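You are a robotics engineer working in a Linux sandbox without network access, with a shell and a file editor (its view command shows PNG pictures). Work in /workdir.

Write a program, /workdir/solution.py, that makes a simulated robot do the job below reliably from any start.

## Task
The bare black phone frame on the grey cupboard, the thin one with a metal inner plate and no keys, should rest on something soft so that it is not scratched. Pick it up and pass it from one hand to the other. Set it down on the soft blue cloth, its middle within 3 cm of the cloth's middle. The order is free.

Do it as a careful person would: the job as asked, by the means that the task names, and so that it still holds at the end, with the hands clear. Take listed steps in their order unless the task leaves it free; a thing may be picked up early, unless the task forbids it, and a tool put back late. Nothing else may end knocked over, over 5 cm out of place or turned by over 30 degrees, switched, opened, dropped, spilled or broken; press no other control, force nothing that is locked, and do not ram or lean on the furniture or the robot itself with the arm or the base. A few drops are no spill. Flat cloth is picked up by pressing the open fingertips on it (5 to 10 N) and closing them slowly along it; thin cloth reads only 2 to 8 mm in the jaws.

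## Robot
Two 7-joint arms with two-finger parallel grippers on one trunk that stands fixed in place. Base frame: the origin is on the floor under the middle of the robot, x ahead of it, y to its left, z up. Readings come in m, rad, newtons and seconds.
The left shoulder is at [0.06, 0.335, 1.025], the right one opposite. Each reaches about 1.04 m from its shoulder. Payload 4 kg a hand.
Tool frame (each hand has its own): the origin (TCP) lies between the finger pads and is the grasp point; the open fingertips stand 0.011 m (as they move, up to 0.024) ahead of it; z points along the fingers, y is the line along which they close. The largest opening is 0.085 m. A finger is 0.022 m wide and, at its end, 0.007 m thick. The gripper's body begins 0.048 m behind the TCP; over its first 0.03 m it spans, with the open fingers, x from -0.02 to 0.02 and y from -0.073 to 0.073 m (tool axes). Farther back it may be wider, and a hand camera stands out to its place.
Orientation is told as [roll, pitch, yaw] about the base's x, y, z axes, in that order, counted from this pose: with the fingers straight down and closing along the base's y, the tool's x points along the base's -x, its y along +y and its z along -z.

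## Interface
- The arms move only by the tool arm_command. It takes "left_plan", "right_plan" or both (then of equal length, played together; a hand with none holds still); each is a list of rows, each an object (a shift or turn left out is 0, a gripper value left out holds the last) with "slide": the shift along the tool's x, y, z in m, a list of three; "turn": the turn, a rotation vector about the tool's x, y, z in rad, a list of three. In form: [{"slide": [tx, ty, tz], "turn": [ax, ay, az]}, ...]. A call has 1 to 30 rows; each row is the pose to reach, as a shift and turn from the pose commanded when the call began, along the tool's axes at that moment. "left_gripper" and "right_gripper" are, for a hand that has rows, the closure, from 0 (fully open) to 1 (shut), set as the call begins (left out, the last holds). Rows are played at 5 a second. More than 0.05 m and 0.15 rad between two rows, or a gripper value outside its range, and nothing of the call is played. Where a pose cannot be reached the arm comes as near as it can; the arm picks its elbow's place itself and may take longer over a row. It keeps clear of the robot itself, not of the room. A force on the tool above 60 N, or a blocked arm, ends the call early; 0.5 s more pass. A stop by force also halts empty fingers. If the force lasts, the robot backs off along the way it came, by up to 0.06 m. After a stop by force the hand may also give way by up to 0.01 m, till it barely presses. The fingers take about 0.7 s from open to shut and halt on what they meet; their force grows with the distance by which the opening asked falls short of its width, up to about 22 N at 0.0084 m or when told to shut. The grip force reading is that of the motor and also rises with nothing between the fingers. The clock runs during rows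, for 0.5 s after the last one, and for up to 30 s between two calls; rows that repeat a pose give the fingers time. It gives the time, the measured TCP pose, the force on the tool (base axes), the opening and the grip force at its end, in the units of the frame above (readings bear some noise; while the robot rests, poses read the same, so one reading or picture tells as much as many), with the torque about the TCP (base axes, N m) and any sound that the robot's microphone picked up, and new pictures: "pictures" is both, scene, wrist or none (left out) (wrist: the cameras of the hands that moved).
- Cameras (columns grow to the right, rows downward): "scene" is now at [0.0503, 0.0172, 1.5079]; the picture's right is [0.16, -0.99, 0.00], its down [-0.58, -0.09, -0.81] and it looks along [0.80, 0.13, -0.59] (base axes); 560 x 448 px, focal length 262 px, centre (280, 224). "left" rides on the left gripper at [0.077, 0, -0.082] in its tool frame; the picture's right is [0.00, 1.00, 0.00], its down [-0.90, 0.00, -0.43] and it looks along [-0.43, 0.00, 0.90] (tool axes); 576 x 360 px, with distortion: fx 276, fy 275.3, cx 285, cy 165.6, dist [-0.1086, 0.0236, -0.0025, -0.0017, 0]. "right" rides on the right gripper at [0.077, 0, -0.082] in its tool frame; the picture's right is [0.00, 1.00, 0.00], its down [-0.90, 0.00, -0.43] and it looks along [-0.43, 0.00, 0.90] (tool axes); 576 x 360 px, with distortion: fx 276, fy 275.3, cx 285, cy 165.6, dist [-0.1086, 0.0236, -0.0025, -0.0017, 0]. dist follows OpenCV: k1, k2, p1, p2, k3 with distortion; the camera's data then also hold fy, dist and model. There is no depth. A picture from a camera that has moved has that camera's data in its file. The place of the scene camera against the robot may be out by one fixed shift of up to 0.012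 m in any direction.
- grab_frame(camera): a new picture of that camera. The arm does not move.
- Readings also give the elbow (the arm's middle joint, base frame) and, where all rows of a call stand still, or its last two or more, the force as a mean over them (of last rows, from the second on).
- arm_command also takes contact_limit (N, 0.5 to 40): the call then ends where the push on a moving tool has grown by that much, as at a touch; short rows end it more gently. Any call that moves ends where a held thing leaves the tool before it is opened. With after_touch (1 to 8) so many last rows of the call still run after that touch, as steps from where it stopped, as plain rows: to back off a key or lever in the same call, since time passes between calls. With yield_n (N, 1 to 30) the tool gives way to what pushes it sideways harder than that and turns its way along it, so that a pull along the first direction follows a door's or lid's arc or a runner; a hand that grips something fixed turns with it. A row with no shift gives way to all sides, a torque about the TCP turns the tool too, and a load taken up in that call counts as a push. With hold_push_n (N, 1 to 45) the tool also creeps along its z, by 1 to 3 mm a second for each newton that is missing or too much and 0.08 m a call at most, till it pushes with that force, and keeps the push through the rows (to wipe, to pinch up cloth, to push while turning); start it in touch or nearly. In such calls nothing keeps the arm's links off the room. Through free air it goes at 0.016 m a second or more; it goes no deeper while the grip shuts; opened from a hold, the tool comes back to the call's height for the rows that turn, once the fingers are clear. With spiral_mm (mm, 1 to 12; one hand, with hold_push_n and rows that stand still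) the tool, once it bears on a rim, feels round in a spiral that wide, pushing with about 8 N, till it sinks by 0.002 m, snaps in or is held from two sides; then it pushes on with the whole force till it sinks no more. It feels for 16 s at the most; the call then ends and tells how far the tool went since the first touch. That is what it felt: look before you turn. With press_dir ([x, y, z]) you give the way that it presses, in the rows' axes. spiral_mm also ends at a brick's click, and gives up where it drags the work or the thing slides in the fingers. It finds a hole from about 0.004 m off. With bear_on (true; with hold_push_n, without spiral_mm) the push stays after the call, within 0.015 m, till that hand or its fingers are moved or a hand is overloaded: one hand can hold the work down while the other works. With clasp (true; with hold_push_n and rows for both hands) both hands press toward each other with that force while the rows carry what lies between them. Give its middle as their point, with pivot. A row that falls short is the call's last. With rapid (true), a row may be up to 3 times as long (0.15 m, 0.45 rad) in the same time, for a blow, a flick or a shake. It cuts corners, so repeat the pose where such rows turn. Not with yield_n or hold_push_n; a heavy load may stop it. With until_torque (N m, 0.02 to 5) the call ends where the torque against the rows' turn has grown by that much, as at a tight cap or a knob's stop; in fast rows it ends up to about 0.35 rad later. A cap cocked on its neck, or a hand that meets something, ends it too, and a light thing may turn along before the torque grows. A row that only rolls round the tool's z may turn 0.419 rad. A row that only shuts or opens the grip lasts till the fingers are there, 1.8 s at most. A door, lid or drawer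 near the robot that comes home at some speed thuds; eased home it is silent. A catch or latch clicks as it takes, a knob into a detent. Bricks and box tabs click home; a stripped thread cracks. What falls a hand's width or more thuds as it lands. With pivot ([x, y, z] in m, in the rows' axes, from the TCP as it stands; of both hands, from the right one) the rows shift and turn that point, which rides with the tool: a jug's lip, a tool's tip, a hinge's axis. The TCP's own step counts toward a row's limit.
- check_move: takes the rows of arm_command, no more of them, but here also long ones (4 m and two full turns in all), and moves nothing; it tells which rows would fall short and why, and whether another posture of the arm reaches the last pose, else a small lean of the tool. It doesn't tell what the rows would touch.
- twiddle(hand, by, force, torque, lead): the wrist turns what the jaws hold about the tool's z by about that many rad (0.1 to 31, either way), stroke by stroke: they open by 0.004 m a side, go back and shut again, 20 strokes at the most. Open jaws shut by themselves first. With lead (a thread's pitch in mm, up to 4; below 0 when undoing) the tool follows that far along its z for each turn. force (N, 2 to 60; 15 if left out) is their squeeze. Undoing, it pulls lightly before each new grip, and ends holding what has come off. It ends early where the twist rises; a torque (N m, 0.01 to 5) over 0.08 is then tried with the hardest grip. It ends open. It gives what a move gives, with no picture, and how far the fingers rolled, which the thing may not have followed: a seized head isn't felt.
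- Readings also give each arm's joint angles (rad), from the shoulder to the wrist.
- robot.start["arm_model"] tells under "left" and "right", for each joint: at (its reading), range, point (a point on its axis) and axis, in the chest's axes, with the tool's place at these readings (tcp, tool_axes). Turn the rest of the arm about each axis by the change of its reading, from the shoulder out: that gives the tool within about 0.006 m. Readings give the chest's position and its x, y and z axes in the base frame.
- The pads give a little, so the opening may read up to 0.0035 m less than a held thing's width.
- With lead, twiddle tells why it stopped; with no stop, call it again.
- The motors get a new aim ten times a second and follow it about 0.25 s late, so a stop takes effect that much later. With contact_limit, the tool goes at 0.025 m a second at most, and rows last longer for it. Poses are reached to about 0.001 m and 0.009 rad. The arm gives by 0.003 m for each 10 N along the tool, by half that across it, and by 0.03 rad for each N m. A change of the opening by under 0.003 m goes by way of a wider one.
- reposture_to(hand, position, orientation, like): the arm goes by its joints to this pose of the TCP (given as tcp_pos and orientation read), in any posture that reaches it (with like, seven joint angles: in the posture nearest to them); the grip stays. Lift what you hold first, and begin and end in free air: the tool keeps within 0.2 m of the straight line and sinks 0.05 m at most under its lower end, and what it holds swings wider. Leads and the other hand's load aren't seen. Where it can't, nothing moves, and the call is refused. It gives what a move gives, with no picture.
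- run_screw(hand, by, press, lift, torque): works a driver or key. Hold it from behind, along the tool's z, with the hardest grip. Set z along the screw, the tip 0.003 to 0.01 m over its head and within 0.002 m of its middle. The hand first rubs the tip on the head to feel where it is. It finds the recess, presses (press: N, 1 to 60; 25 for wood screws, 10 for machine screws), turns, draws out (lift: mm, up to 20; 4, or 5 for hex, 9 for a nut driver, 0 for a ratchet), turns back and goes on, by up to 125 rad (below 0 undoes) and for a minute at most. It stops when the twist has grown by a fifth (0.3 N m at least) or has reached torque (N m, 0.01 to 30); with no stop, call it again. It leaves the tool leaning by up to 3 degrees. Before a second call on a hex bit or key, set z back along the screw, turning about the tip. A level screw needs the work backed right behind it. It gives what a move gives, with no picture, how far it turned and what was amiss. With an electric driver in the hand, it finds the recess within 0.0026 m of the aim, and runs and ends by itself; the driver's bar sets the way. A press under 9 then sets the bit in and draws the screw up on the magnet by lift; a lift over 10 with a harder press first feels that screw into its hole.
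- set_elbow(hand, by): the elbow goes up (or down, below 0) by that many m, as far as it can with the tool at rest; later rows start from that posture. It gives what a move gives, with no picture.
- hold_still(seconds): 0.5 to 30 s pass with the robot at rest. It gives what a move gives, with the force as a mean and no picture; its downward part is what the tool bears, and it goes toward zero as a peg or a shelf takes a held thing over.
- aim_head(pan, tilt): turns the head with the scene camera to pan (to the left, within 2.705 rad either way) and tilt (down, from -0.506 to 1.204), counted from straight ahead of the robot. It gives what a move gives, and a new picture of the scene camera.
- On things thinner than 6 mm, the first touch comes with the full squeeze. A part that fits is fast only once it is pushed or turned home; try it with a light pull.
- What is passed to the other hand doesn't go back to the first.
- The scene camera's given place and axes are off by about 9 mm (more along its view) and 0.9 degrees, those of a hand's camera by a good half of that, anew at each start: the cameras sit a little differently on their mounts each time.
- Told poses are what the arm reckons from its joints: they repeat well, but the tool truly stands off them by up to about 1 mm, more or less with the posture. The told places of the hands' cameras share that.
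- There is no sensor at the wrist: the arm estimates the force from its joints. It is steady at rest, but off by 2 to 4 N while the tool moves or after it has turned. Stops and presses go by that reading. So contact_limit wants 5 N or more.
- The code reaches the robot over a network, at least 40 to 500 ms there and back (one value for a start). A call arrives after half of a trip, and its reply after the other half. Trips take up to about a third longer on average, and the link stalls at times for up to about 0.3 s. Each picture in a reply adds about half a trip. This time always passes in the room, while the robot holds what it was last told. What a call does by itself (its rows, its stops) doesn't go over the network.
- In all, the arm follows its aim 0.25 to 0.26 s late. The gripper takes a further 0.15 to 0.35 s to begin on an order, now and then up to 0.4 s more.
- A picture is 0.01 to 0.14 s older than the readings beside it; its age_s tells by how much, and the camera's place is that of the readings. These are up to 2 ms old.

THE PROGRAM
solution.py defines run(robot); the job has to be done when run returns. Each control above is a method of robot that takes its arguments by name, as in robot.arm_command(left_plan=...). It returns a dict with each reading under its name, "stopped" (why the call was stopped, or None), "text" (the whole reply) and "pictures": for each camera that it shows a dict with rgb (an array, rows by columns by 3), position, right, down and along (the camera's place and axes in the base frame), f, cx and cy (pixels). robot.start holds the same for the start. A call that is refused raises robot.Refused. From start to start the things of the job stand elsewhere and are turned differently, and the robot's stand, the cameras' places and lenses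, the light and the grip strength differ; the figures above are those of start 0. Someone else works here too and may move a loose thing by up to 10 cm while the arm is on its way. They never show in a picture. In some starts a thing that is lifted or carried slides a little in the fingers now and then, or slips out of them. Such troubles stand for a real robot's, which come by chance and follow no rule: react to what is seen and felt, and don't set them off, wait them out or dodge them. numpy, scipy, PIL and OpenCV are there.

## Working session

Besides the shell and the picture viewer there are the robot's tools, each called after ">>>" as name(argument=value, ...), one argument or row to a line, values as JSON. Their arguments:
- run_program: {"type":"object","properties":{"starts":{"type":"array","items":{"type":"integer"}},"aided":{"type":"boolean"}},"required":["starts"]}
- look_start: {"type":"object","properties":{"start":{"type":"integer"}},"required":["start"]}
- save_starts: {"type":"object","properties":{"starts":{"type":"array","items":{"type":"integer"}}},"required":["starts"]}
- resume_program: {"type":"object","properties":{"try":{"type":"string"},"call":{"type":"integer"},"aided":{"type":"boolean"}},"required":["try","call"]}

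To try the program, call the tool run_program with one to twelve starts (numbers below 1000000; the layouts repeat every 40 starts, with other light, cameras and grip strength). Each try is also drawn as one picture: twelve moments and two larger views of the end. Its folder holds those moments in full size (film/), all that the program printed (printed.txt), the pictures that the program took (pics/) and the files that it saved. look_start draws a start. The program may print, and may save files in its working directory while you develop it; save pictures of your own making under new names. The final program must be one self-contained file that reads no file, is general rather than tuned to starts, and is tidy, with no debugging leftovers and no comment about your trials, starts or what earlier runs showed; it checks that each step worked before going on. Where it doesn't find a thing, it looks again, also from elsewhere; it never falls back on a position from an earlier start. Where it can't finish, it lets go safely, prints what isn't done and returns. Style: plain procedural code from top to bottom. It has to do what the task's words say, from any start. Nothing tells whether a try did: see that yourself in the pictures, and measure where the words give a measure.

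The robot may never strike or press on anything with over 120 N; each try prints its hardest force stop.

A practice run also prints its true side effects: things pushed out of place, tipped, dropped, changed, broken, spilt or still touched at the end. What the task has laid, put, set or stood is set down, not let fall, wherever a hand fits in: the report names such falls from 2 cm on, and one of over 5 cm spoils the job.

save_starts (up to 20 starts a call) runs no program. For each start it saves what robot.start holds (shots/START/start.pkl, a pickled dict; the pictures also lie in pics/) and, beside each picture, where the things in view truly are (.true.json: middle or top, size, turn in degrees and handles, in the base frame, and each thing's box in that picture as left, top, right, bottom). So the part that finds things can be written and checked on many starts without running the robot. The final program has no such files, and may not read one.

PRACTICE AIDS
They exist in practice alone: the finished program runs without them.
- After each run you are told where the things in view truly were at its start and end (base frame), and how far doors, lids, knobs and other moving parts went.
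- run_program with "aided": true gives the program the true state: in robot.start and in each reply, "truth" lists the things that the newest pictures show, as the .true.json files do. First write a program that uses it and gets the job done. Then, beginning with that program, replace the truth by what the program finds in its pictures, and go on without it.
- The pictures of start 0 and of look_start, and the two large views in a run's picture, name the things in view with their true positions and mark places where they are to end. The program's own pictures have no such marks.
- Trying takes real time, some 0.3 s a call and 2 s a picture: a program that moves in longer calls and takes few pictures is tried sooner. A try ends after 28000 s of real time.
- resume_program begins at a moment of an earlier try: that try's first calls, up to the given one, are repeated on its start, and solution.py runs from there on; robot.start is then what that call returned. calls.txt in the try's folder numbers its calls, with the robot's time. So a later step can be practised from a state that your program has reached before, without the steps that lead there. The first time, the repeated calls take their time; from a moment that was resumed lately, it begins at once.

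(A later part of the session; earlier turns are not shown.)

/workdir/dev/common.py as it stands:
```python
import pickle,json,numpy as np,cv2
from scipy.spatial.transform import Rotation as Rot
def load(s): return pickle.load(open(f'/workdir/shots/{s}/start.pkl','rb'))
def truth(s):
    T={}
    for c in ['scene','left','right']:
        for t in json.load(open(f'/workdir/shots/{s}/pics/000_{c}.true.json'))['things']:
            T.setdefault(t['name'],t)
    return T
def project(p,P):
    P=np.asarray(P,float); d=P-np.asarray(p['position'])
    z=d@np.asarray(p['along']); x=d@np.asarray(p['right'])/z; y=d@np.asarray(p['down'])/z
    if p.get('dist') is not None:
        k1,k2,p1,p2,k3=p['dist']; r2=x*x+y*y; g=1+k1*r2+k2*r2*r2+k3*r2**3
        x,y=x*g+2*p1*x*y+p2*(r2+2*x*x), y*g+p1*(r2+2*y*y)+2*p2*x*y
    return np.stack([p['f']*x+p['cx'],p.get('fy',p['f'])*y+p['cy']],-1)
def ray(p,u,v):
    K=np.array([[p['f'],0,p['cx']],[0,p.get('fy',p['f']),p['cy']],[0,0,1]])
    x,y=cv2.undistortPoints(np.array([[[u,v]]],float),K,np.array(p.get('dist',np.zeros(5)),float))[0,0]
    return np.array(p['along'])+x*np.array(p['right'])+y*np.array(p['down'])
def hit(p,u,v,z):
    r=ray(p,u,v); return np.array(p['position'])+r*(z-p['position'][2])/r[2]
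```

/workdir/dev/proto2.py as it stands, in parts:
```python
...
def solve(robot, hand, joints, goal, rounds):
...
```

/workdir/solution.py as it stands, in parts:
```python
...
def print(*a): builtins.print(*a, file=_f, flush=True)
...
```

View /workdir/pics/s.png

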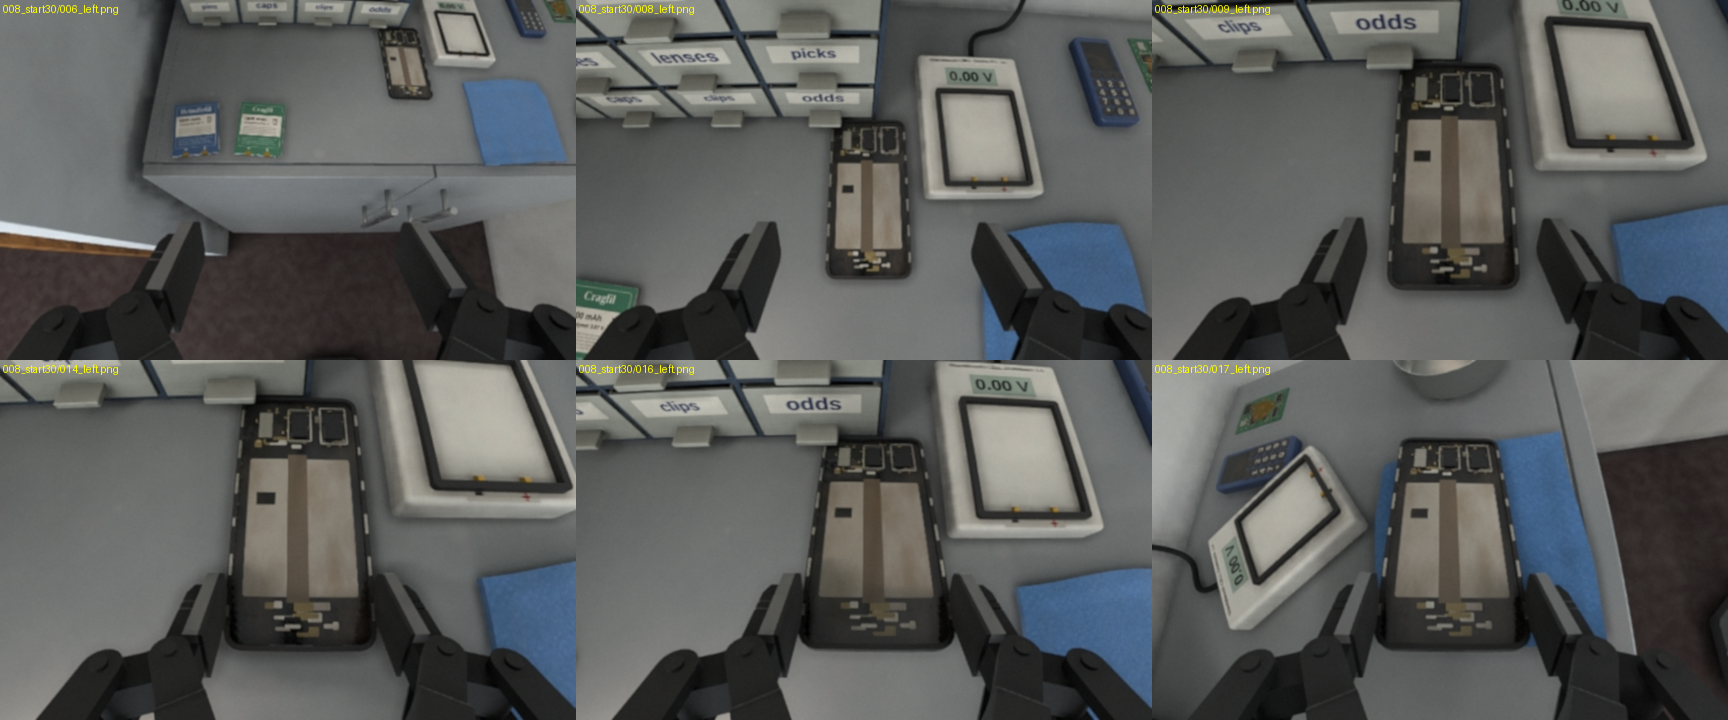

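```bash
cd /workdir/dev; cat > g1.py <<'E'
from common import *
for s in range(40):
    T=truth(s); f=T['phone frame']; c=T['wiping cloth']
    fc=np.array(f['centre']); cc=np.array(c['centre'])
    out=[]
    for n,t in T.items():
        if 'battery' in n and 'charger' not in n:
            d=np.array(t['centre'])-fc; sz=t['size']
            gy=abs(d[1])-0.034-sz[0]/2; 
            x0,x1=d[0]-sz[1]/2,d[0]+sz[1]/2
            if gy<0.03: out.append((n,round(gy*1000),round(x0*1000),round(x1*1000),t['yaw'],sz))
    print(s,'rel cloth',np.round(fc-cc,3)[:2],'yaw',f['yaw'],f['size'],out)
E
python3 g1.py
```

```text
0 rel cloth [0.048 0.246] yaw -90.0 [0.068, 0.14, 0.006] [('flat battery', 21, -63, 18, -94.0, [0.064, 0.081, 0.004])]
1 rel cloth [0.056 0.305] yaw -90.0 [0.068, 0.14, 0.006] [('flat battery', 12, -42, 40, -94.0, [0.064, 0.081, 0.004])]
2 rel cloth [0.086 0.28 ] yaw -90.0 [0.068, 0.14, 0.006] []
3 rel cloth [0.018 0.176] yaw -90.0 [0.068, 0.14, 0.006] []
4 rel cloth [-0.006  0.145] yaw -90.0 [0.068, 0.14, 0.006] []
5 rel cloth [0.068 0.238] yaw -90.0 [0.068, 0.14, 0.006] []
6 rel cloth [0.063 0.226] yaw -90.0 [0.068, 0.14, 0.006] []
7 rel cloth [0.003 0.317] yaw -90.0 [0.068, 0.14, 0.006] []
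8 rel cloth [0.06 0.18] yaw -90.0 [0.068, 0.14, 0.006] []
9 rel cloth [0.071 0.238] yaw -90.0 [0.068, 0.14, 0.006] []
10 rel cloth [0.045 0.189] yaw -90.0 [0.068, 0.14, 0.006] []
11 rel cloth [0.007 0.204] yaw -90.0 [0.068, 0.14, 0.006] []
12 rel cloth [0.103 0.227] yaw -90.0 [0.068, 0.14, 0.006] []
13 rel cloth [-0.005  0.211] yaw -90.0 [0.068, 0.14, 0.006] []
14 rel cloth [0.072 0.212] yaw -90.0 [0.068, 0.14, 0.006] []
15 rel cloth [0.072 0.261] yaw -90.0 [0.068, 0.14, 0.006] [('flat battery', 13, -87, -6, -94.0, [0.064, 0.081, 0.004])]
16 rel cloth [-0.002  0.149] yaw -90.0 [0.068, 0.14, 0.006] []
17 rel cloth [0.    0.141] yaw -90.0 [0.068, 0.14, 0.006] []
18 rel cloth [0.024 0.262] yaw -90.0 [0.068, 0.14, 0.006] []
19 rel cloth [0.008 0.16 ] yaw -90.0 [0.068, 0.14, 0.006] []
20 rel cloth [0.066 0.303] yaw -90.0 [0.068, 0.14, 0.006] [('flat battery', 13, -6, 75, -94.0, [0.064, 0.081, 0.004])]
21 rel cloth [0.003 0.256] yaw -90.0 [0.068, 0.14, 0.006] []
22 rel cloth [-0.005  0.245] yaw -90.0 [0.068, 0.14, 0.006] []
23 rel cloth [0.062 0.208] yaw -90.0 [0.068, 0.14, 0.006] []
24 rel cloth [0.103 0.265] yaw -90.0 [0.068, 0.14, 0.006] []
25 rel cloth [0.071 0.162] yaw -90.0 [0.068, 0.14, 0.006] []
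26 rel cloth [0.004 0.157] yaw -90.0 [0.068, 0.14, 0.006] []
27 rel cloth [0.039 0.301] yaw -90.0 [0.068, 0.14, 0.006] [('flat battery', 16, 5, 86, -94.0, [0.064, 0.081, 0.004])]
28 rel cloth [-0.004  0.191] yaw -90.0 [0.068, 0.14, 0.006] []
29 rel cloth [0.043 0.262] yaw -90.0 [0.068, 0.14, 0.006] []
30 rel cloth [0.101 0.161] yaw -90.0 [0.068, 0.14, 0.006] []
31 rel cloth [-0.003  0.309] yaw -90.0 [0.068, 0.14, 0.006] [('flat battery', 8, 20, 101, -94.0, [0.064, 0.081, 0.004])]
32 rel cloth [0.056 0.301] yaw -90.0 [0.068, 0.14, 0.006] []
33 rel cloth [0.042 0.202] yaw -90.0 [0.068, 0.14, 0.006] []
34 rel cloth [0.014 0.306] yaw -90.0 [0.068, 0.14, 0.006] []
35 rel cloth [0.054 0.205] yaw -90.0 [0.068, 0.14, 0.006] []
36 rel cloth [0.099 0.173] yaw -90.0 [0.068, 0.14, 0.006] []
37 rel cloth [-0.004  0.222] yaw -90.0 [0.068, 0.14, 0.006] []
38 rel cloth [0.083 0.297] yaw -90.0 [0.068, 0.14, 0.006] [('flat battery', 20, -19, 62, -94.0, [0.064, 0.081, 0.004])]
39 rel cloth [0.012 0.159] yaw -90.0 [0.068, 0.14, 0.006] []
```

```bash
cd /workdir/dev; cat > g2.py <<'E'
import pickle,cv2,numpy as np
ims=[]
for r,tag,h in [('008_start30','hover','left'),('008_start7','hover','left'),('008_start39','hover','left'),('008_start20','rpre','right'),('008_start31','rpre','right'),('007_start1','rpre','right')]:
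    L=pickle.load(open(f'../runs/{r}/log.pkl','rb'))
    p=[x for t,x in L if t==tag][0]['pictures'][h]
    im=p['rgb'][170:360,130:450].astype(float)
    im=(255*(im/255)**0.7).astype(np.uint8)
    ims.append(cv2.resize(im,None,fx=2.5,fy=2.5,interpolation=cv2.INTER_CUBIC))
cv2.imwrite('../pics/s.png',np.vstack([np.hstack(ims[i:i+2]) for i in (0,2,4)])[...,::-1])
E
python3 g2.py
```

```text
(no output)
```

View /workdir/pics/s.png

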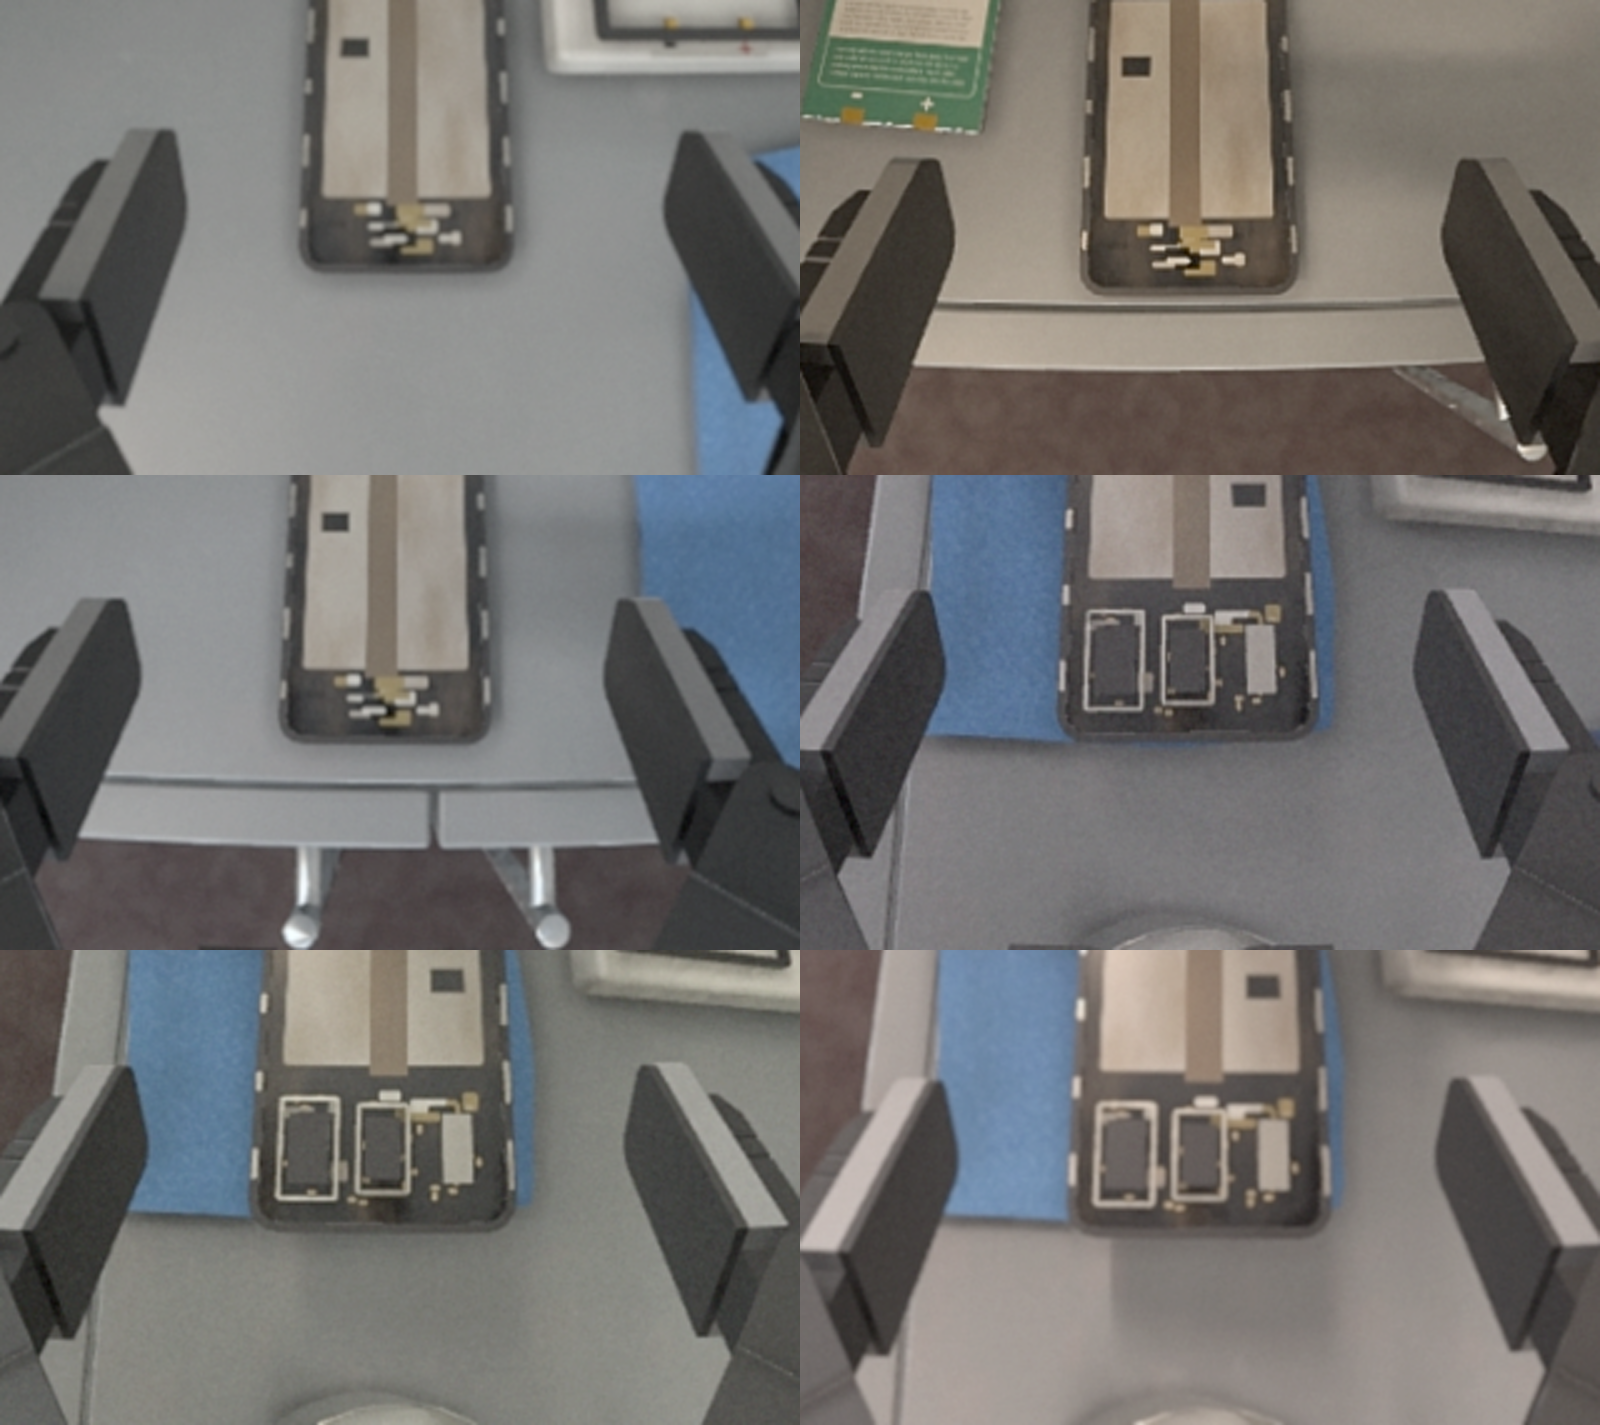

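```bash
cd /workdir/dev; cat > see0.py <<'E'
import numpy as np, cv2, pickle
from scipy.spatial.transform import Rotation
X, Y, Z = np.eye(3)
def rot(axis, a): return cv2.Rodrigues(np.asarray(axis, float) * a)[0]
def unit(v): return v / np.linalg.norm(v, axis=-1, keepdims=True)
def pose(now, hand):
    return np.array(now[hand + "_tcp_pos"], float), Rotation.from_euler("xyz", now[hand + "_orientation"]).as_matrix() @ np.diag([-1., 1, -1])
def tip(w): return 0.011 + np.sqrt(0.057**2 - (w / 2 - 0.005)**2) - 0.0429
def view(picture, shift=0):
    v = dict(picture); v["position"] = np.array(picture["position"], float) + shift
    v["axes"] = np.array([picture[k] for k in ("right", "down", "along")], float)
    grey = cv2.GaussianBlur(picture["rgb"].astype(np.float32).mean(2), (0, 0), 0.8)
    v["shade"] = np.log(grey + 0.15 * grey.mean())
    return v
def project(v, points):
    x, y, z = np.moveaxis((points - v["position"]) @ v["axes"].T, -1, 0)
    z = np.maximum(z, 1e-3); x, y = x / z, y / z
    k1, k2, p1, p2, k3 = v.get("dist") or np.zeros(5)
    r2 = np.minimum(x * x + y * y, 4)
    g = 1 + r2 * (k1 + r2 * (k2 + r2 * k3))
    x, y = x * g + 2 * p1 * x * y + p2 * (r2 + 2 * x * x), y * g + p1 * (r2 + 2 * y * y) + 2 * p2 * x * y
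    return (v["f"] * x + v["cx"]).astype(np.float32), (v.get("fy", v["f"]) * y + v["cy"]).astype(np.float32)
def sample(v, image, points):
    return cv2.remap(image, *project(v, points), cv2.INTER_LINEAR, borderValue=(np.nan,) * 3)
def edges(lines):
    share = np.linspace(0.1, 0.9, 16)[:, None]
    return (np.concatenate([a + share * (b - a) for a, b in np.array(lines, float)]),
            np.repeat([unit(b - a) for a, b in np.array(lines, float)], len(share), axis=0))
def ring(corners): return list(zip(corners, corners[1:] + corners[:1]))
def box(x0, x1, y, z): return [(x0, -y, z), (x1, -y, z), (x1, y, z), (x0, y, z)]
def pads(w):
    front, back = tip(w), tip(w) - 0.036
    side = lambda y: [(0.011, y, back), (0.011, y, front), (-0.011, y, front), (-0.011, y, back)]
    return edges(ring(side(w / 2))[:3] + ring(side(-w / 2)[::-1])[:3])
def across(v, shape, p, R):
    points = p + shape[0] @ R.T
    rays = points - v["position"]
    return points, unit(np.cross(rays, shape[1] @ R.T)) * np.linalg.norm(rays, axis=1, keepdims=True) / v["f"]
def refine(v, shape, p, R, spread, reaches=(5, 4, 3, 2, 2)):
    for reach in reaches:
        points, pixel = across(v, shape, p, R)
        offsets = np.arange(-reach - 1, reach + 1.1, 0.25)
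        profile = sample(v, v["shade"], points[:, None] + offsets[:, None] * pixel[:, None])
        rise = np.nan_to_num(profile[:, 8:] - profile[:, :-8])
        miss, clear = offsets[4 + rise.argmax(1)], np.clip(rise.max(1) / 0.1, 0, 1)
        weight = clear / (1 + (miss / (0.3 * reach))**2)
        slope = pixel / (pixel**2).sum(1, keepdims=True)
        J = np.c_[slope, np.cross(points - p, slope)] * spread
        step = spread * np.linalg.solve(J.T @ (weight[:, None] * J) + np.eye(6), J.T @ (weight * miss))
        p, R = p + step[:3], rot(step[3:], 1) @ R
    return np.mean(clear * (np.abs(miss) < 1.1)), p, R, miss, clear
def draw(v, shape, p, R, scale=2, im=None):
    if im is None: im = cv2.resize(v["rgb"], None, fx=scale, fy=scale, interpolation=cv2.INTER_CUBIC)
    for a, b in zip(*project(v, p + shape[0] @ R.T)):
        cv2.circle(im, (int(round(((a + .5) * scale - .5) * 16)), int(round(((b + .5) * scale - .5) * 16))), 14, (255, 0, 0), -1, cv2.LINE_AA, 4)
    return im
def search(v, shape, p, R, spread, n=1500, keep=4):
    steps = np.random.default_rng(0).uniform(-1, 1, (n, 6)) * spread; steps[0] = 0
    points, pixel = across(v, shape, p, R)
    turns = Rotation.from_rotvec(steps[:, 3:]).as_matrix()
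    moved = p + steps[:, None, :3] + (points - p) @ turns.transpose(0, 2, 1)
    rise = sample(v, v["shade"], moved + 3 * pixel) - sample(v, v["shade"], moved - 3 * pixel)
    best = np.argsort(-np.clip(np.nan_to_num(rise), -0.3, 0.3).mean(1))[:keep]
    return max((refine(v, shape, p + steps[k, :3], turns[k] @ R, spread) for k in best), key=lambda f: f[0])
def logs(*names):
    for r in names:
        for tag, x in pickle.load(open(f'/workdir/runs/{r}/log.pkl', 'rb')): yield r, tag, x
RUNS = ['007_start0','007_start1','007_start2']+[f'008_start{s}' for s in (5,7,15,20,30,31,36,39)]
E
cat > t1.py <<'E'
from see0 import *
import time
for r,tag,x in logs(*RUNS):
    for h,tags in (('left',('look','hover','near')),('right',('look','rpre','rnear'))):
        if tag in tags:
            v=view(x['pictures'][h]); p,R=pose(x,h); w=x[h+'_gripper_width']
            t=time.time(); q,p2,R2,miss,clear=search(v,pads(w),p,R,np.array([.011,.011,.011,0,0,0]))
            print(r[4:],h,tag,w,'q %.2f'%q,np.round(R.T@(p-p2)*1000,1),np.round([np.median(m) for m in miss.reshape(6,-1)],2))
E
python3 t1.py | head -70
```

```text
Traceback (most recent call last):
  File "/workdir/dev/t1.py", line 7, in <module>
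    t=time.time(); q,p2,R2,miss,clear=search(v,pads(w),p,R,np.array([.011,.011,.011,0,0,0]))
                                      ~~~~~~^^^^^^^^^^^^^^^^^^^^^^^^^^^^^^^^^^^^^^^^^^^^^^^^
  File "/workdir/dev/see0.py", line 62, in search
    rise = sample(v, v["shade"], moved + 3 * pixel) - sample(v, v["shade"], moved - 3 * pixel)
           ~~~~~~^^^^^^^^^^^^^^^^^^^^^^^^^^^^^^^^^^
  File "/workdir/dev/see0.py", line 24, in sample
    return cv2.remap(image, *project(v, points), cv2.INTER_LINEAR, borderValue=(np.nan,) * 3)
                             ~~~~~~~^^^^^^^^^^^
  File "/workdir/dev/see0.py", line 18, in project
    k1, k2, p1, p2, k3 = v.get("dist") or np.zeros(5)
                         ^^^^^^^^^^^^^^^^^^^^^^^^^^^^
ValueError: The truth value of an array with more than one element is ambiguous. Use a.any() or a.all()
```

```bash
cd /workdir/dev; sed -i 's/v.get("dist") or np.zeros(5)/v.get("dist", np.zeros(5))/' see0.py; python3 -c "
import pickle
s=pickle.load(open('/workdir/shots/0/start.pkl','rb'))
print({k:(type(v).__name__) for k,v in s['pictures']['scene'].items()}); print({k:(type(v).__name__) for k,v in s['pictures']['left'].items()})"; python3 t1.py | head -70
```

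```text
{'position': 'ndarray', 'right': 'ndarray', 'down': 'ndarray', 'along': 'ndarray', 'f': 'float', 'cx': 'float', 'cy': 'float', 'age_s': 'float', 'rgb': 'ndarray'}
{'position': 'ndarray', 'right': 'ndarray', 'down': 'ndarray', 'along': 'ndarray', 'f': 'float', 'cx': 'float', 'cy': 'float', 'fy': 'float', 'dist': 'ndarray', 'model': 'str', 'age_s': 'float', 'rgb': 'ndarray'}
start0 left look 0.0851 q 0.65 [-4.5 -1.1 -1.3] [0.5  0.   1.75 1.5  0.   0.38]
start0 right look 0.0851 q 0.64 [ 0.5  4.  -6.5] [ 1.    0.5   1.    1.75 -0.25  0.  ]
start0 left hover 0.0851 q 0.74 [-4.3 -0.7 -1.4] [1.   0.   1.   1.25 0.   0.5 ]
start0 left near 0.0773 q 0.66 [-4.2 -0.6 -1.3] [1.12 0.   1.   1.25 0.   0.5 ]
start0 left hover 0.0851 q 0.76 [-4.4 -1.  -1.4] [1.   0.12 1.   1.12 0.   0.5 ]
start0 left near 0.0773 q 0.68 [-4.6 -0.7 -1.5] [0.75 0.25 1.5  1.25 0.   0.5 ]
start0 right rpre 0.0851 q 0.66 [ 1.1  4.7 -6.7] [ 2.    0.25  0.25  1.75 -0.12  0.5 ]
start0 right rnear 0.0851 q 0.65 [ 1.2  4.2 -6.6] [ 1.5   0.25  0.5   1.88 -0.25  0.25]
start1 left look 0.0851 q 0.67 [-1.3  2.  -6.7] [1.5  0.   0.88 1.12 0.   1.  ]
start1 right look 0.0851 q 0.64 [-0.1 -1.9  0.2] [ 0.25  0.   -0.75  1.5   0.    0.25]
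start1 left hover 0.0851 q 0.72 [-1.9  1.9 -6.6] [0.75 0.12 1.25 1.25 0.   0.5 ]
start1 left near 0.0772 q 0.70 [-1.9  2.2 -6.8] [0.75 0.25 1.25 1.25 0.   0.5 ]
start1 left near 0.0772 q 0.64 [-1.8  1.8 -6.6] [ 1.    0.    1.38  1.25 -0.12  0.75]
start1 left near 0.0772 q 0.68 [-2.2  2.1 -6.7] [ 1.    0.25  1.25  1.5  -0.25  0.5 ]
start1 right rpre 0.0851 q 0.88 [ 0.4 -1.9  0.7] [0.75 0.12 0.5  1.   0.   0.5 ]
start1 right rnear 0.0851 q 0.90 [ 0.5 -1.8  0.8] [0.75 0.25 0.5  1.   0.   0.5 ]
start2 left look 0.0851 q 0.63 [ 0.7 -2.9  7.6] [0.25 0.   1.75 1.   0.   1.  ]
start2 right look 0.0851 q 0.64 [-2.1  4.  -0.3] [ 0.5   0.    1.25  0.38 -0.12  0.88]
start2 left hover 0.0851 q 0.72 [ 0.3 -3.4  7.9] [0.25 0.   1.75 0.75 0.   1.  ]
start2 left near 0.0772 q 0.73 [-0.1 -2.7  7.8] [0. 0. 2. 1. 0. 1.]
start2 right rpre 0.0851 q 0.77 [-2.   4.6  0.3] [ 0.75  0.12  1.5   1.   -0.12  0.88]
start2 right rnear 0.0851 q 0.72 [-2.   4.4  0.3] [ 1.    0.    1.25  1.   -0.25  1.  ]
start5 left look 0.0853 q 0.66 [-3.4  6.8 -0.4] [1.5  0.   0.88 1.38 0.   0.25]
start5 right look 0.0853 q 0.70 [-0.1  0.2 -3.3] [ 1.    0.25  0.75  1.75 -0.12  0.  ]
start5 left hover 0.0853 q 0.89 [-3.6  6.9  0.1] [ 1.    0.38  0.62  0.75 -0.12  0.25]
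start5 left near 0.0772 q 0.76 [-3.8  7.4  0.4] [ 1.88  0.25  0.25  1.   -0.25  0.25]
start5 left near 0.0772 q 0.77 [-3.5  6.9  0.3] [ 1.75  0.38  0.25  1.   -0.25  0.25]
start5 right rpre 0.0853 q 0.72 [-0.1 -0.  -3.1] [ 1.25  0.25  0.5   1.5  -0.25  0.25]
start5 right rnear 0.0853 q 0.75 [ 0.2 -0.1 -3.2] [1.12 0.   0.75 1.25 0.   0.25]
start7 left look 0.0851 q 0.61 [ 3.6 -2.   4.3] [0.25 0.   2.   1.   0.   1.12]
start7 right look 0.0851 q 0.66 [-0.   7.7 -3.3] [ 0.75  0.5   0.    0.75 -0.25  0.  ]
start7 left hover 0.0851 q 0.71 [ 3.3 -1.9  4.3] [ 0.5  -0.12  1.25  1.25  0.    0.62]
start7 left near 0.0771 q 0.66 [ 3.  -1.7  4.4] [1.   0.   1.38 1.12 0.   0.75]
start7 left near 0.0771 q 0.65 [ 2.9 -1.8  4.4] [ 0.5  -0.38  1.5   1.    0.    1.  ]
start7 left near 0.0771 q 0.70 [ 3.1 -2.   4.3] [ 0.5   0.    1.5   1.12 -0.12  0.75]
start7 right rpre 0.0851 q 0.76 [-0.2  8.  -3.2] [1.88 0.   0.5  0.88 0.   0.25]
start7 right rnear 0.0851 q 0.75 [-0.2  7.8 -3.2] [1.88 0.   0.5  0.88 0.   0.25]
start15 left look 0.0852 q 0.66 [-7.   2.  -3.6] [ 1.25  0.62  0.62  1.88 -0.25  0.  ]
start15 right look 0.0852 q 0.70 [ 2.3 -6.  -7. ] [ 0.5   0.    0.75 -0.38  0.25  0.  ]
start15 left hover 0.0852 q 0.73 [-7.3  1.9 -3.6] [ 1.25  0.62  0.5   1.75 -0.25  0.12]
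start15 left near 0.0772 q 0.64 [-7.2  2.1 -3.7] [ 1.75  0.25  0.25  1.5  -0.25  0.75]
start15 right rpre 0.0852 q 0.73 [ 2.5 -6.3 -7.1] [ 0.75  0.25  0.25  2.   -0.25  0.  ]
start15 right rnear 0.0852 q 0.73 [ 2.6 -6.  -7. ] [ 1.    0.25  0.25  2.   -0.12  0.25]
start20 left look 0.0853 q 0.70 [2.3 4.  9.3] [0.12 0.   2.   0.75 0.   0.75]
start20 right look 0.0853 q 0.65 [-0.6  1.2 -2.6] [0.38 0.   1.5  1.   0.   1.  ]
start20 left hover 0.0853 q 0.79 [1.9 4.1 9.4] [ 0.   -0.12  2.    0.75  0.    0.62]
start20 left near 0.0772 q 0.78 [2.1 3.9 9.4] [0.25 0.   1.88 0.75 0.   0.62]
start20 right rpre 0.0853 q 0.77 [-0.4  1.8 -2.4] [1.   0.   1.25 1.   0.   0.75]
start20 right rnear 0.0853 q 0.72 [-0.1  1.7 -2.6] [1.25 0.   0.75 0.75 0.   1.25]
start30 left look 0.0853 q 0.58 [ 1.8 -7.1 -0.6] [ 0.75 -0.5   1.25  0.5   0.12  1.75]
start30 right look 0.0853 q 0.63 [-2.5 -4.9 -2.2] [0.25 0.   1.   2.   0.   0.25]
start30 left hover 0.0853 q 0.75 [ 1.5 -7.  -0.4] [ 0.12 -0.25  1.5   0.5   0.25  1.12]
start30 left near 0.077 q 0.79 [ 0.7 -7.2  0.1] [0.25 0.   1.5  0.75 0.25 0.75]
start30 right rpre 0.0853 q 0.75 [-2.7 -5.3 -2.2] [ 0.88 -0.12  0.75  2.    0.    0.25]
start30 right rnear 0.0853 q 0.77 [-2.5 -5.2 -2.7] [1.   0.   0.75 1.88 0.   0.5 ]
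start31 left look 0.0853 q 0.62 [2.  2.8 1.2] [ 0.5   0.38  1.75  1.75 -0.25  0.5 ]
start31 right look 0.0853 q 0.70 [-1.7  0.7 -1.5] [ 0.88 -0.25  1.    0.12  0.12  0.25]
start31 left hover 0.0853 q 0.68 [2.5 2.9 1.5] [1.   0.12 1.25 1.5  0.   0.5 ]
start31 left near 0.0772 q 0.62 [2.  2.8 1.8] [ 0.62  0.25  1.5   1.5  -0.25  0.5 ]
start31 right rpre 0.0853 q 0.76 [-2.3  0.5 -1.4] [1.   0.   1.   1.5  0.   0.25]
start31 right rnear 0.0853 q 0.71 [-2.1  0.2 -1.2] [1.   0.   1.   1.5  0.12 0.5 ]
start36 left look 0.0851 q 0.68 [ 4.  -3.9  1.8] [ 0.   -0.25  2.    1.    0.38  1.  ]
start36 right look 0.0851 q 0.70 [-0.1  1.3  2.5] [0.75 0.   1.   0.75 0.   0.  ]
start36 left hover 0.0851 q 0.71 [ 3.7 -3.8  1.7] [ 0.25 -0.25  2.    1.    0.25  0.88]
start36 left near 0.0773 q 0.65 [ 4.4 -4.1  1.7] [0.25 0.   1.75 0.75 0.   1.38]
start36 left hover 0.0733 q 0.57 [ 9.4 -4.2 -8.2] [ 0.   -0.25  2.    2.    0.25  0.75]
start36 left near 0.0773 q 0.67 [ 4.3 -4.1  1.5] [ 0.25 -0.25  2.    1.25  0.25  0.75]
start36 right rpre 0.0851 q 0.69 [-0.7  1.1  2.3] [ 1.   -0.25  1.    2.    0.    0.25]
start36 right rnear 0.0851 q 0.71 [-0.6  1.   2.5] [ 0.75  0.25  1.    2.   -0.12  0.25]
start39 left look 0.0852 q 0.74 [ 2.3  3.  -4.3] [0.25 0.   1.75 1.   0.   0.75]
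```

```bash
cd /workdir/dev; sed -i 's/side = lambda y: .*/side = lambda y: [(0.012, y, back), (0.012, y, front), (-0.012, y, front), (-0.012, y, back)]/' see0.py; cat > t2.py <<'E'
from see0 import *
out=edges(ring(box(-.07,.07,.034,.003)))
ims=[];cal={}
def tr(x,n='phone frame'):
    t=[t for t in x['truth'] if t['name']==n][0]; return np.array(t['centre']),rot(Z,np.radians(t['yaw']+90))
for r,tag,x in logs(*RUNS):
    h='left'
    if tag=='look':
        v=view(x['pictures'][h]); p,R=pose(x,h); w=x[h+'_gripper_width']
        q,p2,R2,miss,clear=search(v,pads(w),p,R,np.array([.011,.011,.011,0,0,0])); cal[r]=R.T@(p-p2); print(r,'cal %.2f'%q,np.round(cal[r]*1e3,1),np.round([np.median(m) for m in miss.reshape(6,-1)],2))
    if tag=='touch':
        p,R=pose(x,h); v=view(x['pictures'][h],R@cal[r]); c,F=tr(x)
        q,c2,F2,miss,clear=search(v,out,c,F,np.array([.004,.004,.004,.02,.02,.02]))
        print('   q %.2f'%q,np.round((c2-c)*1e3,1),np.round(np.degrees(Rotation.from_matrix(F2@F.T).as_rotvec()),1))
        gx,gy=np.meshgrid(np.arange(.08,-.08,-.00025),np.arange(.04,-.04,-.00025),indexing='ij')
        ims.append(np.nan_to_num(sample(v,v['rgb'].astype(np.float32),c2+np.dstack([gx,gy,0*gx-.001])@F2.T)))
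m=np.mean(ims,0)
W=np.hstack(ims[:4]+[m]).astype(np.uint8)
for k in range(0,640,40): cv2.line(W,(1280,k),(1290,k),(255,255,0))
cv2.imwrite('../pics/s.png',W[...,::-1])
g=m.mean(2)
pr=g[:,60:130].mean(1); d=np.gradient(pr); print('x',[(round(80-i*.25,1),round(d[i],1)) for i in range(2,638) if abs(d[i])>2.2 and abs(d[i])==np.abs(d[max(0,i-4):i+5]).max()])
pr=g[300:420].mean(0); d=np.gradient(pr); print('y',[(round(40-i*.25,1),round(d[i],1)) for i in range(2,318) if abs(d[i])>2 and abs(d[i])==np.abs(d[max(0,i-4):i+5]).max()])
E
python3 t2.py
```

```text
007_start0 cal 0.92 [-3.8 -1.1 -1.3] [ 0.    0.   -0.25 -0.12 -0.12  0.  ]
   q 0.87 [-1.1  1.1 -3.9] [ 0.  -2.3 -0.5]
   q 0.72 [-1.2 -1.4 -3.7] [ 0.5 -2.2  0.1]
007_start1 cal 0.90 [-1.1  1.9 -6.6] [ 0.    0.12  0.    0.    0.   -0.25]
   q 0.88 [-0.1 -2.2 -0.4] [0.4 0.4 0.3]
007_start2 cal 0.90 [ 1.3 -2.7  7.7] [ 0.   -0.25  0.    0.    0.25  0.  ]
   q 0.71 [-1.2 -1.4 -3.6] [-2.  -1.3  0.4]
008_start5 cal 0.90 [-3.1  6.7 -0.3] [ 0.38  0.5   0.   -0.25 -0.25 -0.75]
   q 0.68 [-0.3 -1.5 -3.4] [-0.5 -0.7  0.2]
008_start7 cal 0.90 [ 4.1 -1.8  4.4] [ 0.   -0.25  0.25  0.    0.25  0.25]
   q 0.82 [-0.7 -2.2 -1.9] [ 0.8  0.5 -0.3]
008_start15 cal 0.89 [-6.6  1.8 -3.6] [ 0.    0.75 -0.5   0.   -0.62 -0.38]
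   q 0.67 [-0.2 -1.1 -3. ] [-1.  -1.1  0.5]
008_start20 cal 0.88 [2.9 4.2 9.2] [ 0.25 -0.5   0.38 -0.5   0.25 -0.25]
   q 0.71 [-1.1 -2.  -3.6] [ 2.  -0.7 -0.6]
008_start30 cal 0.84 [ 2.  -6.9 -0.9] [-0.25 -0.75 -0.25  0.    0.25  0.  ]
   q 0.64 [-1.1 -0.5 -2. ] [ 2.4 -3.  -0.7]
008_start31 cal 0.92 [2.8 2.8 1.3] [0.25 0.   0.25 0.   0.   0.  ]
   q 0.74 [-1.  -1.6 -2.4] [-0.5 -1.7 -0. ]
008_start36 cal 0.92 [ 4.6 -3.8  1.8] [ 0.   -0.5   0.25  0.    0.5   0.25]
   q 0.84 [-1.1 -0.2 -4.5] [-0.5 -1.3 -0.6]
   q 0.84 [-1.4  0.  -4.6] [ 1.3 -1.6 -0.2]
008_start39 cal 0.91 [ 2.9  3.1 -4.2] [ 0.    0.    0.25 -0.25  0.25 -0.25]
   q 0.81 [-0.4 -2.7  0.1] [-0.   1.2  0.5]
x [(74.2, np.float32(-6.7)), (71.5, np.float32(-2.2)), (41.5, np.float32(3.5)), (38.5, np.float32(-5.7)), (30.5, np.float32(7.5)), (9.5, np.float32(-6.3)), (7.8, np.float32(-4.0)), (2.2, np.float32(6.0)), (-45.8, np.float32(-11.6)), (-47.8, np.float32(4.6)), (-51.2, np.float32(-6.0)), (-54.5, np.float32(6.7)), (-56.2, np.float32(-5.5)), (-59.8, np.float32(3.5)), (-61.2, np.float32(-4.8)), (-70.8, np.float32(7.4))]
y [(37.2, np.float32(-6.1)), (35.0, np.float32(-6.3)), (29.5, np.float32(13.5)), (27.0, np.float32(5.9)), (8.5, np.float32(-5.9)), (5.8, np.float32(-4.8)), (-2.2, np.float32(4.5)), (-5.0, np.float32(3.4)), (-26.5, np.float32(-6.5)), (-29.2, np.float32(-5.5)), (-32.2, np.float32(2.3)), (-35.0, np.float32(4.4))]
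```

View /workdir/pics/s.png

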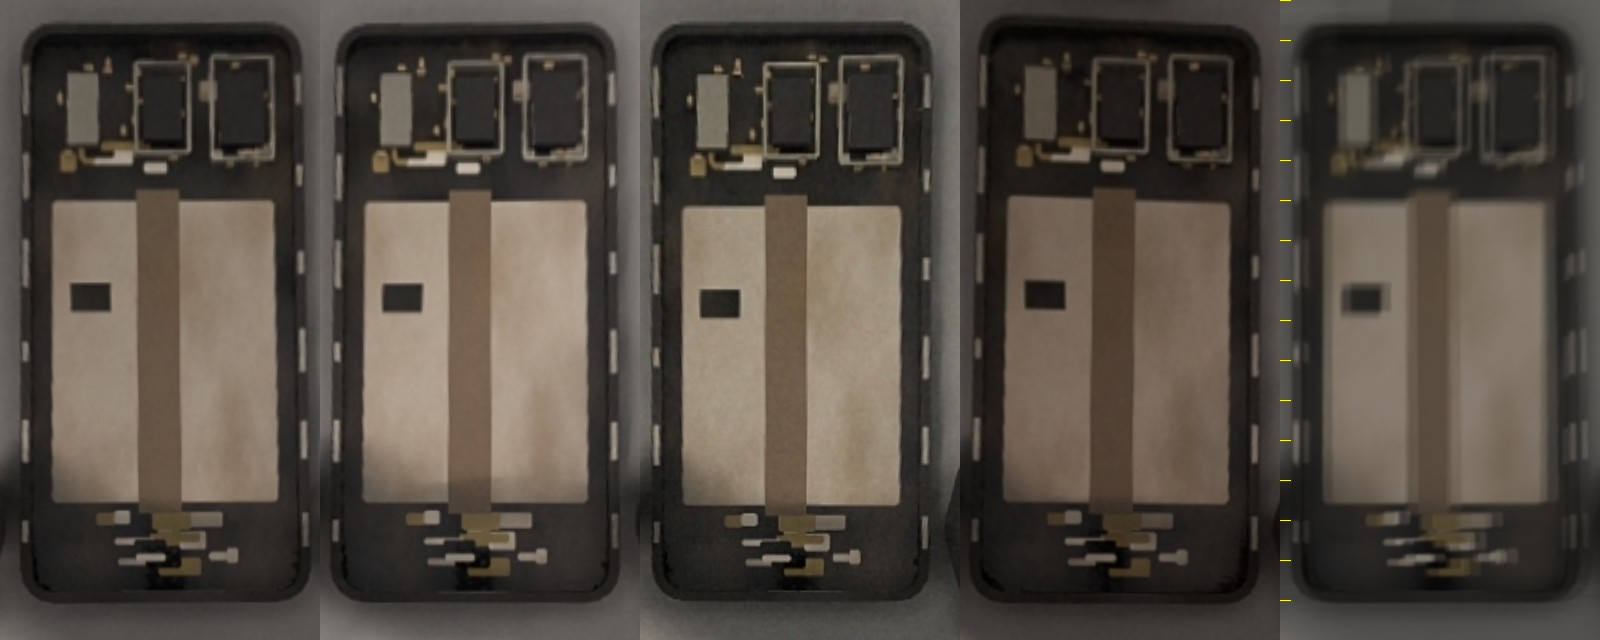

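```bash
cd /workdir/dev; cat > t3.py <<'E'
from see0 import *
from scipy.optimize import least_squares
def tr(x,n='phone frame'):
    t=[t for t in x['truth'] if t['name']==n][0]; return np.array(t['centre']),rot(Z,np.radians(t['yaw']+90))
def model(x0,x1,y,z,s):
    return edges(ring(box(x0,x1,y,z)[::-1])+[((x0,-s,z),(x1,-s,z)),((x1,s,z),(x0,s,z))]+[((.07,-.03,.002),(.07,.03,.002)),((-.07,.03,.002),(-.07,-.03,.002))])
cal={};D=[]
for r,tag,x in logs(*RUNS):
    h='left'
    if tag=='look':
        v=view(x['pictures'][h]); p,R=pose(x,h); w=x[h+'_gripper_width']
        q,p2,R2,miss,clear=search(v,pads(w),p,R,np.array([.011,.011,.011,0,0,0])); cal[r]=R.T@(p-p2)
    if tag in('touch','hover','look'):
        p,R=pose(x,h); D.append((r,tag,view(x['pictures'][h],R@cal[r]),)+tr(x))
import sys
M=model(*eval(sys.argv[1]))
for T in ('touch','hover','look'):
  E=[]
  for r,tag,v,c,F in D:
    if tag!=T: continue
    q,c2,F2,miss,clear=search(v,M,c,F,np.array([.005,.005,.005,.03,.03,.03]))
    E.append(np.r_[q,(c2-c)*1e3,np.degrees(Rotation.from_matrix(F2@F.T).as_rotvec()),[np.median(m) for m in miss.reshape(-1,16)]])
  np.set_printoptions(precision=2,suppress=True,linewidth=200)
  if len(sys.argv)>2: print(np.array(E))
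  print(T,'med',np.median(E,0)); print(T,'std',np.std(E,0))
E
python3 t3.py "(-.0445,.029,.0275,-.001,.0052)" v
```

```text
[[ 0.62 -1.35  1.07 -2.55 -2.57 -2.32 -0.66  0.5  -0.5  -1.75 -2.   -0.75  1.   -0.38 -0.25]
 [ 0.65 -1.08  1.   -2.62 -3.63 -2.17 -0.61  0.5  -0.62 -1.88 -2.   -0.62  0.75 -0.5  -0.25]
 [ 0.65 -0.58  0.86 -1.59 -2.35 -2.08 -0.39  0.5  -0.62 -1.38 -2.   -1.    1.5  -0.38 -0.25]
 [ 0.66 -1.16  0.37 -1.94 -4.31 -0.95 -0.21  0.5  -1.38 -1.75 -2.   -0.5   0.38 -0.25 -0.12]
 [ 0.65 -0.48  1.07 -1.65 -3.55 -0.48 -0.08  0.25 -1.   -2.   -2.   -0.75  0.75 -0.25 -0.5 ]
 [ 0.6  -1.77  0.59 -2.57 -2.03 -2.2  -1.47  0.5  -0.75 -1.62 -2.   -1.    1.12 -0.12 -0.62]
 [ 0.68 -0.35  1.3  -1.1  -4.74 -0.26  0.06  0.75 -0.62 -1.5  -2.   -0.5   0.5  -0.5  -0.25]
 [ 0.66 -1.32  1.09 -1.99 -2.99 -1.66 -0.68  0.5  -0.75 -2.   -2.   -0.5   0.75 -0.62 -0.38]
 [ 0.7  -1.77 -0.39 -1.91 -1.97 -5.18 -0.91  0.25  0.   -2.   -1.25 -0.75  0.5  -0.25 -0.38]
 [ 0.62 -1.74  1.06 -1.73 -4.06 -3.1  -0.66  0.75 -0.5  -2.   -1.25 -0.62  0.75 -0.25 -1.12]
 [ 0.65 -1.06 -0.03 -2.73 -4.42 -1.11 -0.18  0.62 -1.   -1.88 -2.   -0.25  0.5  -0.75  0.  ]
 [ 0.62 -1.06  0.35 -2.33 -4.48 -0.19  0.15  0.75 -0.38 -1.38 -2.   -0.75  0.5  -0.25 -0.12]
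 [ 0.71 -1.05  0.81 -2.35 -2.69 -2.59  0.08  0.5  -1.   -2.   -2.   -0.75  0.5  -0.38 -0.25]]
touch med [ 0.65 -1.08  0.86 -1.99 -3.55 -2.08 -0.39  0.5  -0.62 -1.88 -2.   -0.75  0.75 -0.38 -0.25]
touch std [0.03 0.45 0.48 0.47 0.95 1.31 0.45 0.16 0.33 0.23 0.27 0.2  0.31 0.17 0.27]
[[  0.77   0.66   0.93  -3.6   -2.57  -2.96  -0.77   0.5   -0.88  -1.12  -1.5   -1.     0.25  -0.12  -0.25]
 [  0.73  -0.35   0.78  -5.69  -2.69  -3.35  -0.54   0.38   0.    -1.12  -1.75  -1.25   0.38   0.    -0.25]
 [  0.79  -0.03   0.42  -3.22  -2.74  -3.88  -0.52   0.5   -0.25  -1.    -1.25  -0.75   0.62   0.    -0.25]
 [  0.82  -0.88   0.41  -2.76  -4.89  -1.48  -0.49   0.25  -0.25  -0.75  -2.    -0.75   0.25   0.    -0.25]
 [  0.8   -0.41   1.35  -1.9   -1.19   0.2   -0.08   0.25   0.    -1.    -2.    -1.     0.25   0.    -0.38]
 [  0.72  -1.9    0.9   -4.02  -1.98  -3.56  -0.61   0.25   0.    -0.75  -1.5   -1.25   0.25   0.    -0.25]
 [  0.75   0.41   0.95  -3.33  -2.33  -2.35   0.11   0.38  -0.12  -1.    -1.75  -1.25   0.5    0.    -0.25]
 [  0.78  -1.81   1.38  -3.08  -2.28  -1.73  -0.68   0.38   0.    -1.    -1.75  -0.75   0.25  -0.25  -0.25]
 [  0.68  -1.53  -0.09  -1.79  -0.87  -7.3   -0.83   0.25   0.    -1.    -1.5   -1.25   0.25   0.75  -0.38]
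 [  0.76  -1.04   1.1   -4.27  -3.13  -4.3   -0.17   0.5   -0.12  -1.25  -1.75  -0.88   0.5    0.    -0.25]
 [  0.75  -1.66  -0.03  -1.4   -3.95 -10.84  -0.92   0.5    0.    -1.    -0.75  -0.75   0.38   2.    -0.38]
 [  0.79  -0.95   0.93  -2.83  -4.07  -7.69  -0.65   0.5    0.    -1.    -0.5   -0.75   0.5   -0.88  -0.25]
 [  0.77  -0.03  -0.52  -3.1   -2.24  -2.58  -0.42   0.25  -0.25  -1.12  -1.75  -1.     0.25  -0.25  -0.25]]
hover med [ 0.77 -0.88  0.9  -3.1  -2.57 -3.35 -0.54  0.38  0.   -1.   -1.75 -1.    0.25  0.   -0.25]
hover std [0.04 0.82 0.56 1.09 1.08 2.87 0.29 0.11 0.23 0.13 0.43 0.21 0.13 0.64 0.05]
[[ 0.97 -0.97  2.13  1.74 -0.46 -0.22 -0.05  0.5  -0.25 -0.25  0.   -0.5   0.25 -0.25  0.  ]
 [ 0.95 -2.21  1.12  4.49 -0.38 -0.5   0.34  0.5  -0.5  -0.5   0.25 -1.    0.25 -0.5   0.  ]
 [ 0.91 -1.87  0.2  -0.35 -0.74 -1.25 -0.81  0.5  -0.5  -0.25  0.5  -1.25  0.25 -1.    0.25]
 [ 0.95 -3.01  2.66  2.12 -0.9  -0.04  0.05  0.5  -0.5  -0.25  0.5  -0.88  0.25 -0.25  0.25]
 [ 0.97 -1.67  1.48 -0.1  -0.81 -0.8  -0.56  0.25  0.   -0.38 -0.25 -0.5   0.25  0.   -0.25]
 [ 0.97  0.17  2.55 -0.59 -0.67 -1.28  0.14  0.5   0.   -0.38  0.   -0.5   0.38  0.    0.  ]
 [ 0.94 -3.42 -0.58  3.45 -0.14  1.44 -0.67  0.25 -0.25 -0.5  -0.5  -0.75  0.25 -0.25 -0.25]
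 [ 0.92 -4.77  0.75  4.05  0.01 -1.32  0.19  0.25 -0.25 -0.25  0.38 -0.75  0.   -0.5   0.25]
 [ 0.95  0.04  0.86 -2.33 -1.42 -3.06  0.12  0.12  0.12 -0.5  -0.5  -0.25  0.25  0.12 -0.25]
 [ 0.88  0.07 -1.77  0.21 -0.65 -1.74 -0.09  0.5   0.   -0.25  0.   -0.5   0.25 -0.5   0.  ]
 [ 0.98 -0.99 -0.84  1.2  -0.7  -0.43  0.04  0.5  -0.25 -0.5  -0.25 -0.75  0.25 -0.25  0.  ]]
look med [ 0.95 -1.67  0.86  1.2  -0.67 -0.8   0.04  0.5  -0.25 -0.38  0.   -0.75  0.25 -0.25  0.  ]
look std [0.03 1.51 1.36 2.04 0.37 1.08 0.36 0.14 0.21 0.11 0.35 0.27 0.08 0.3  0.18]
```

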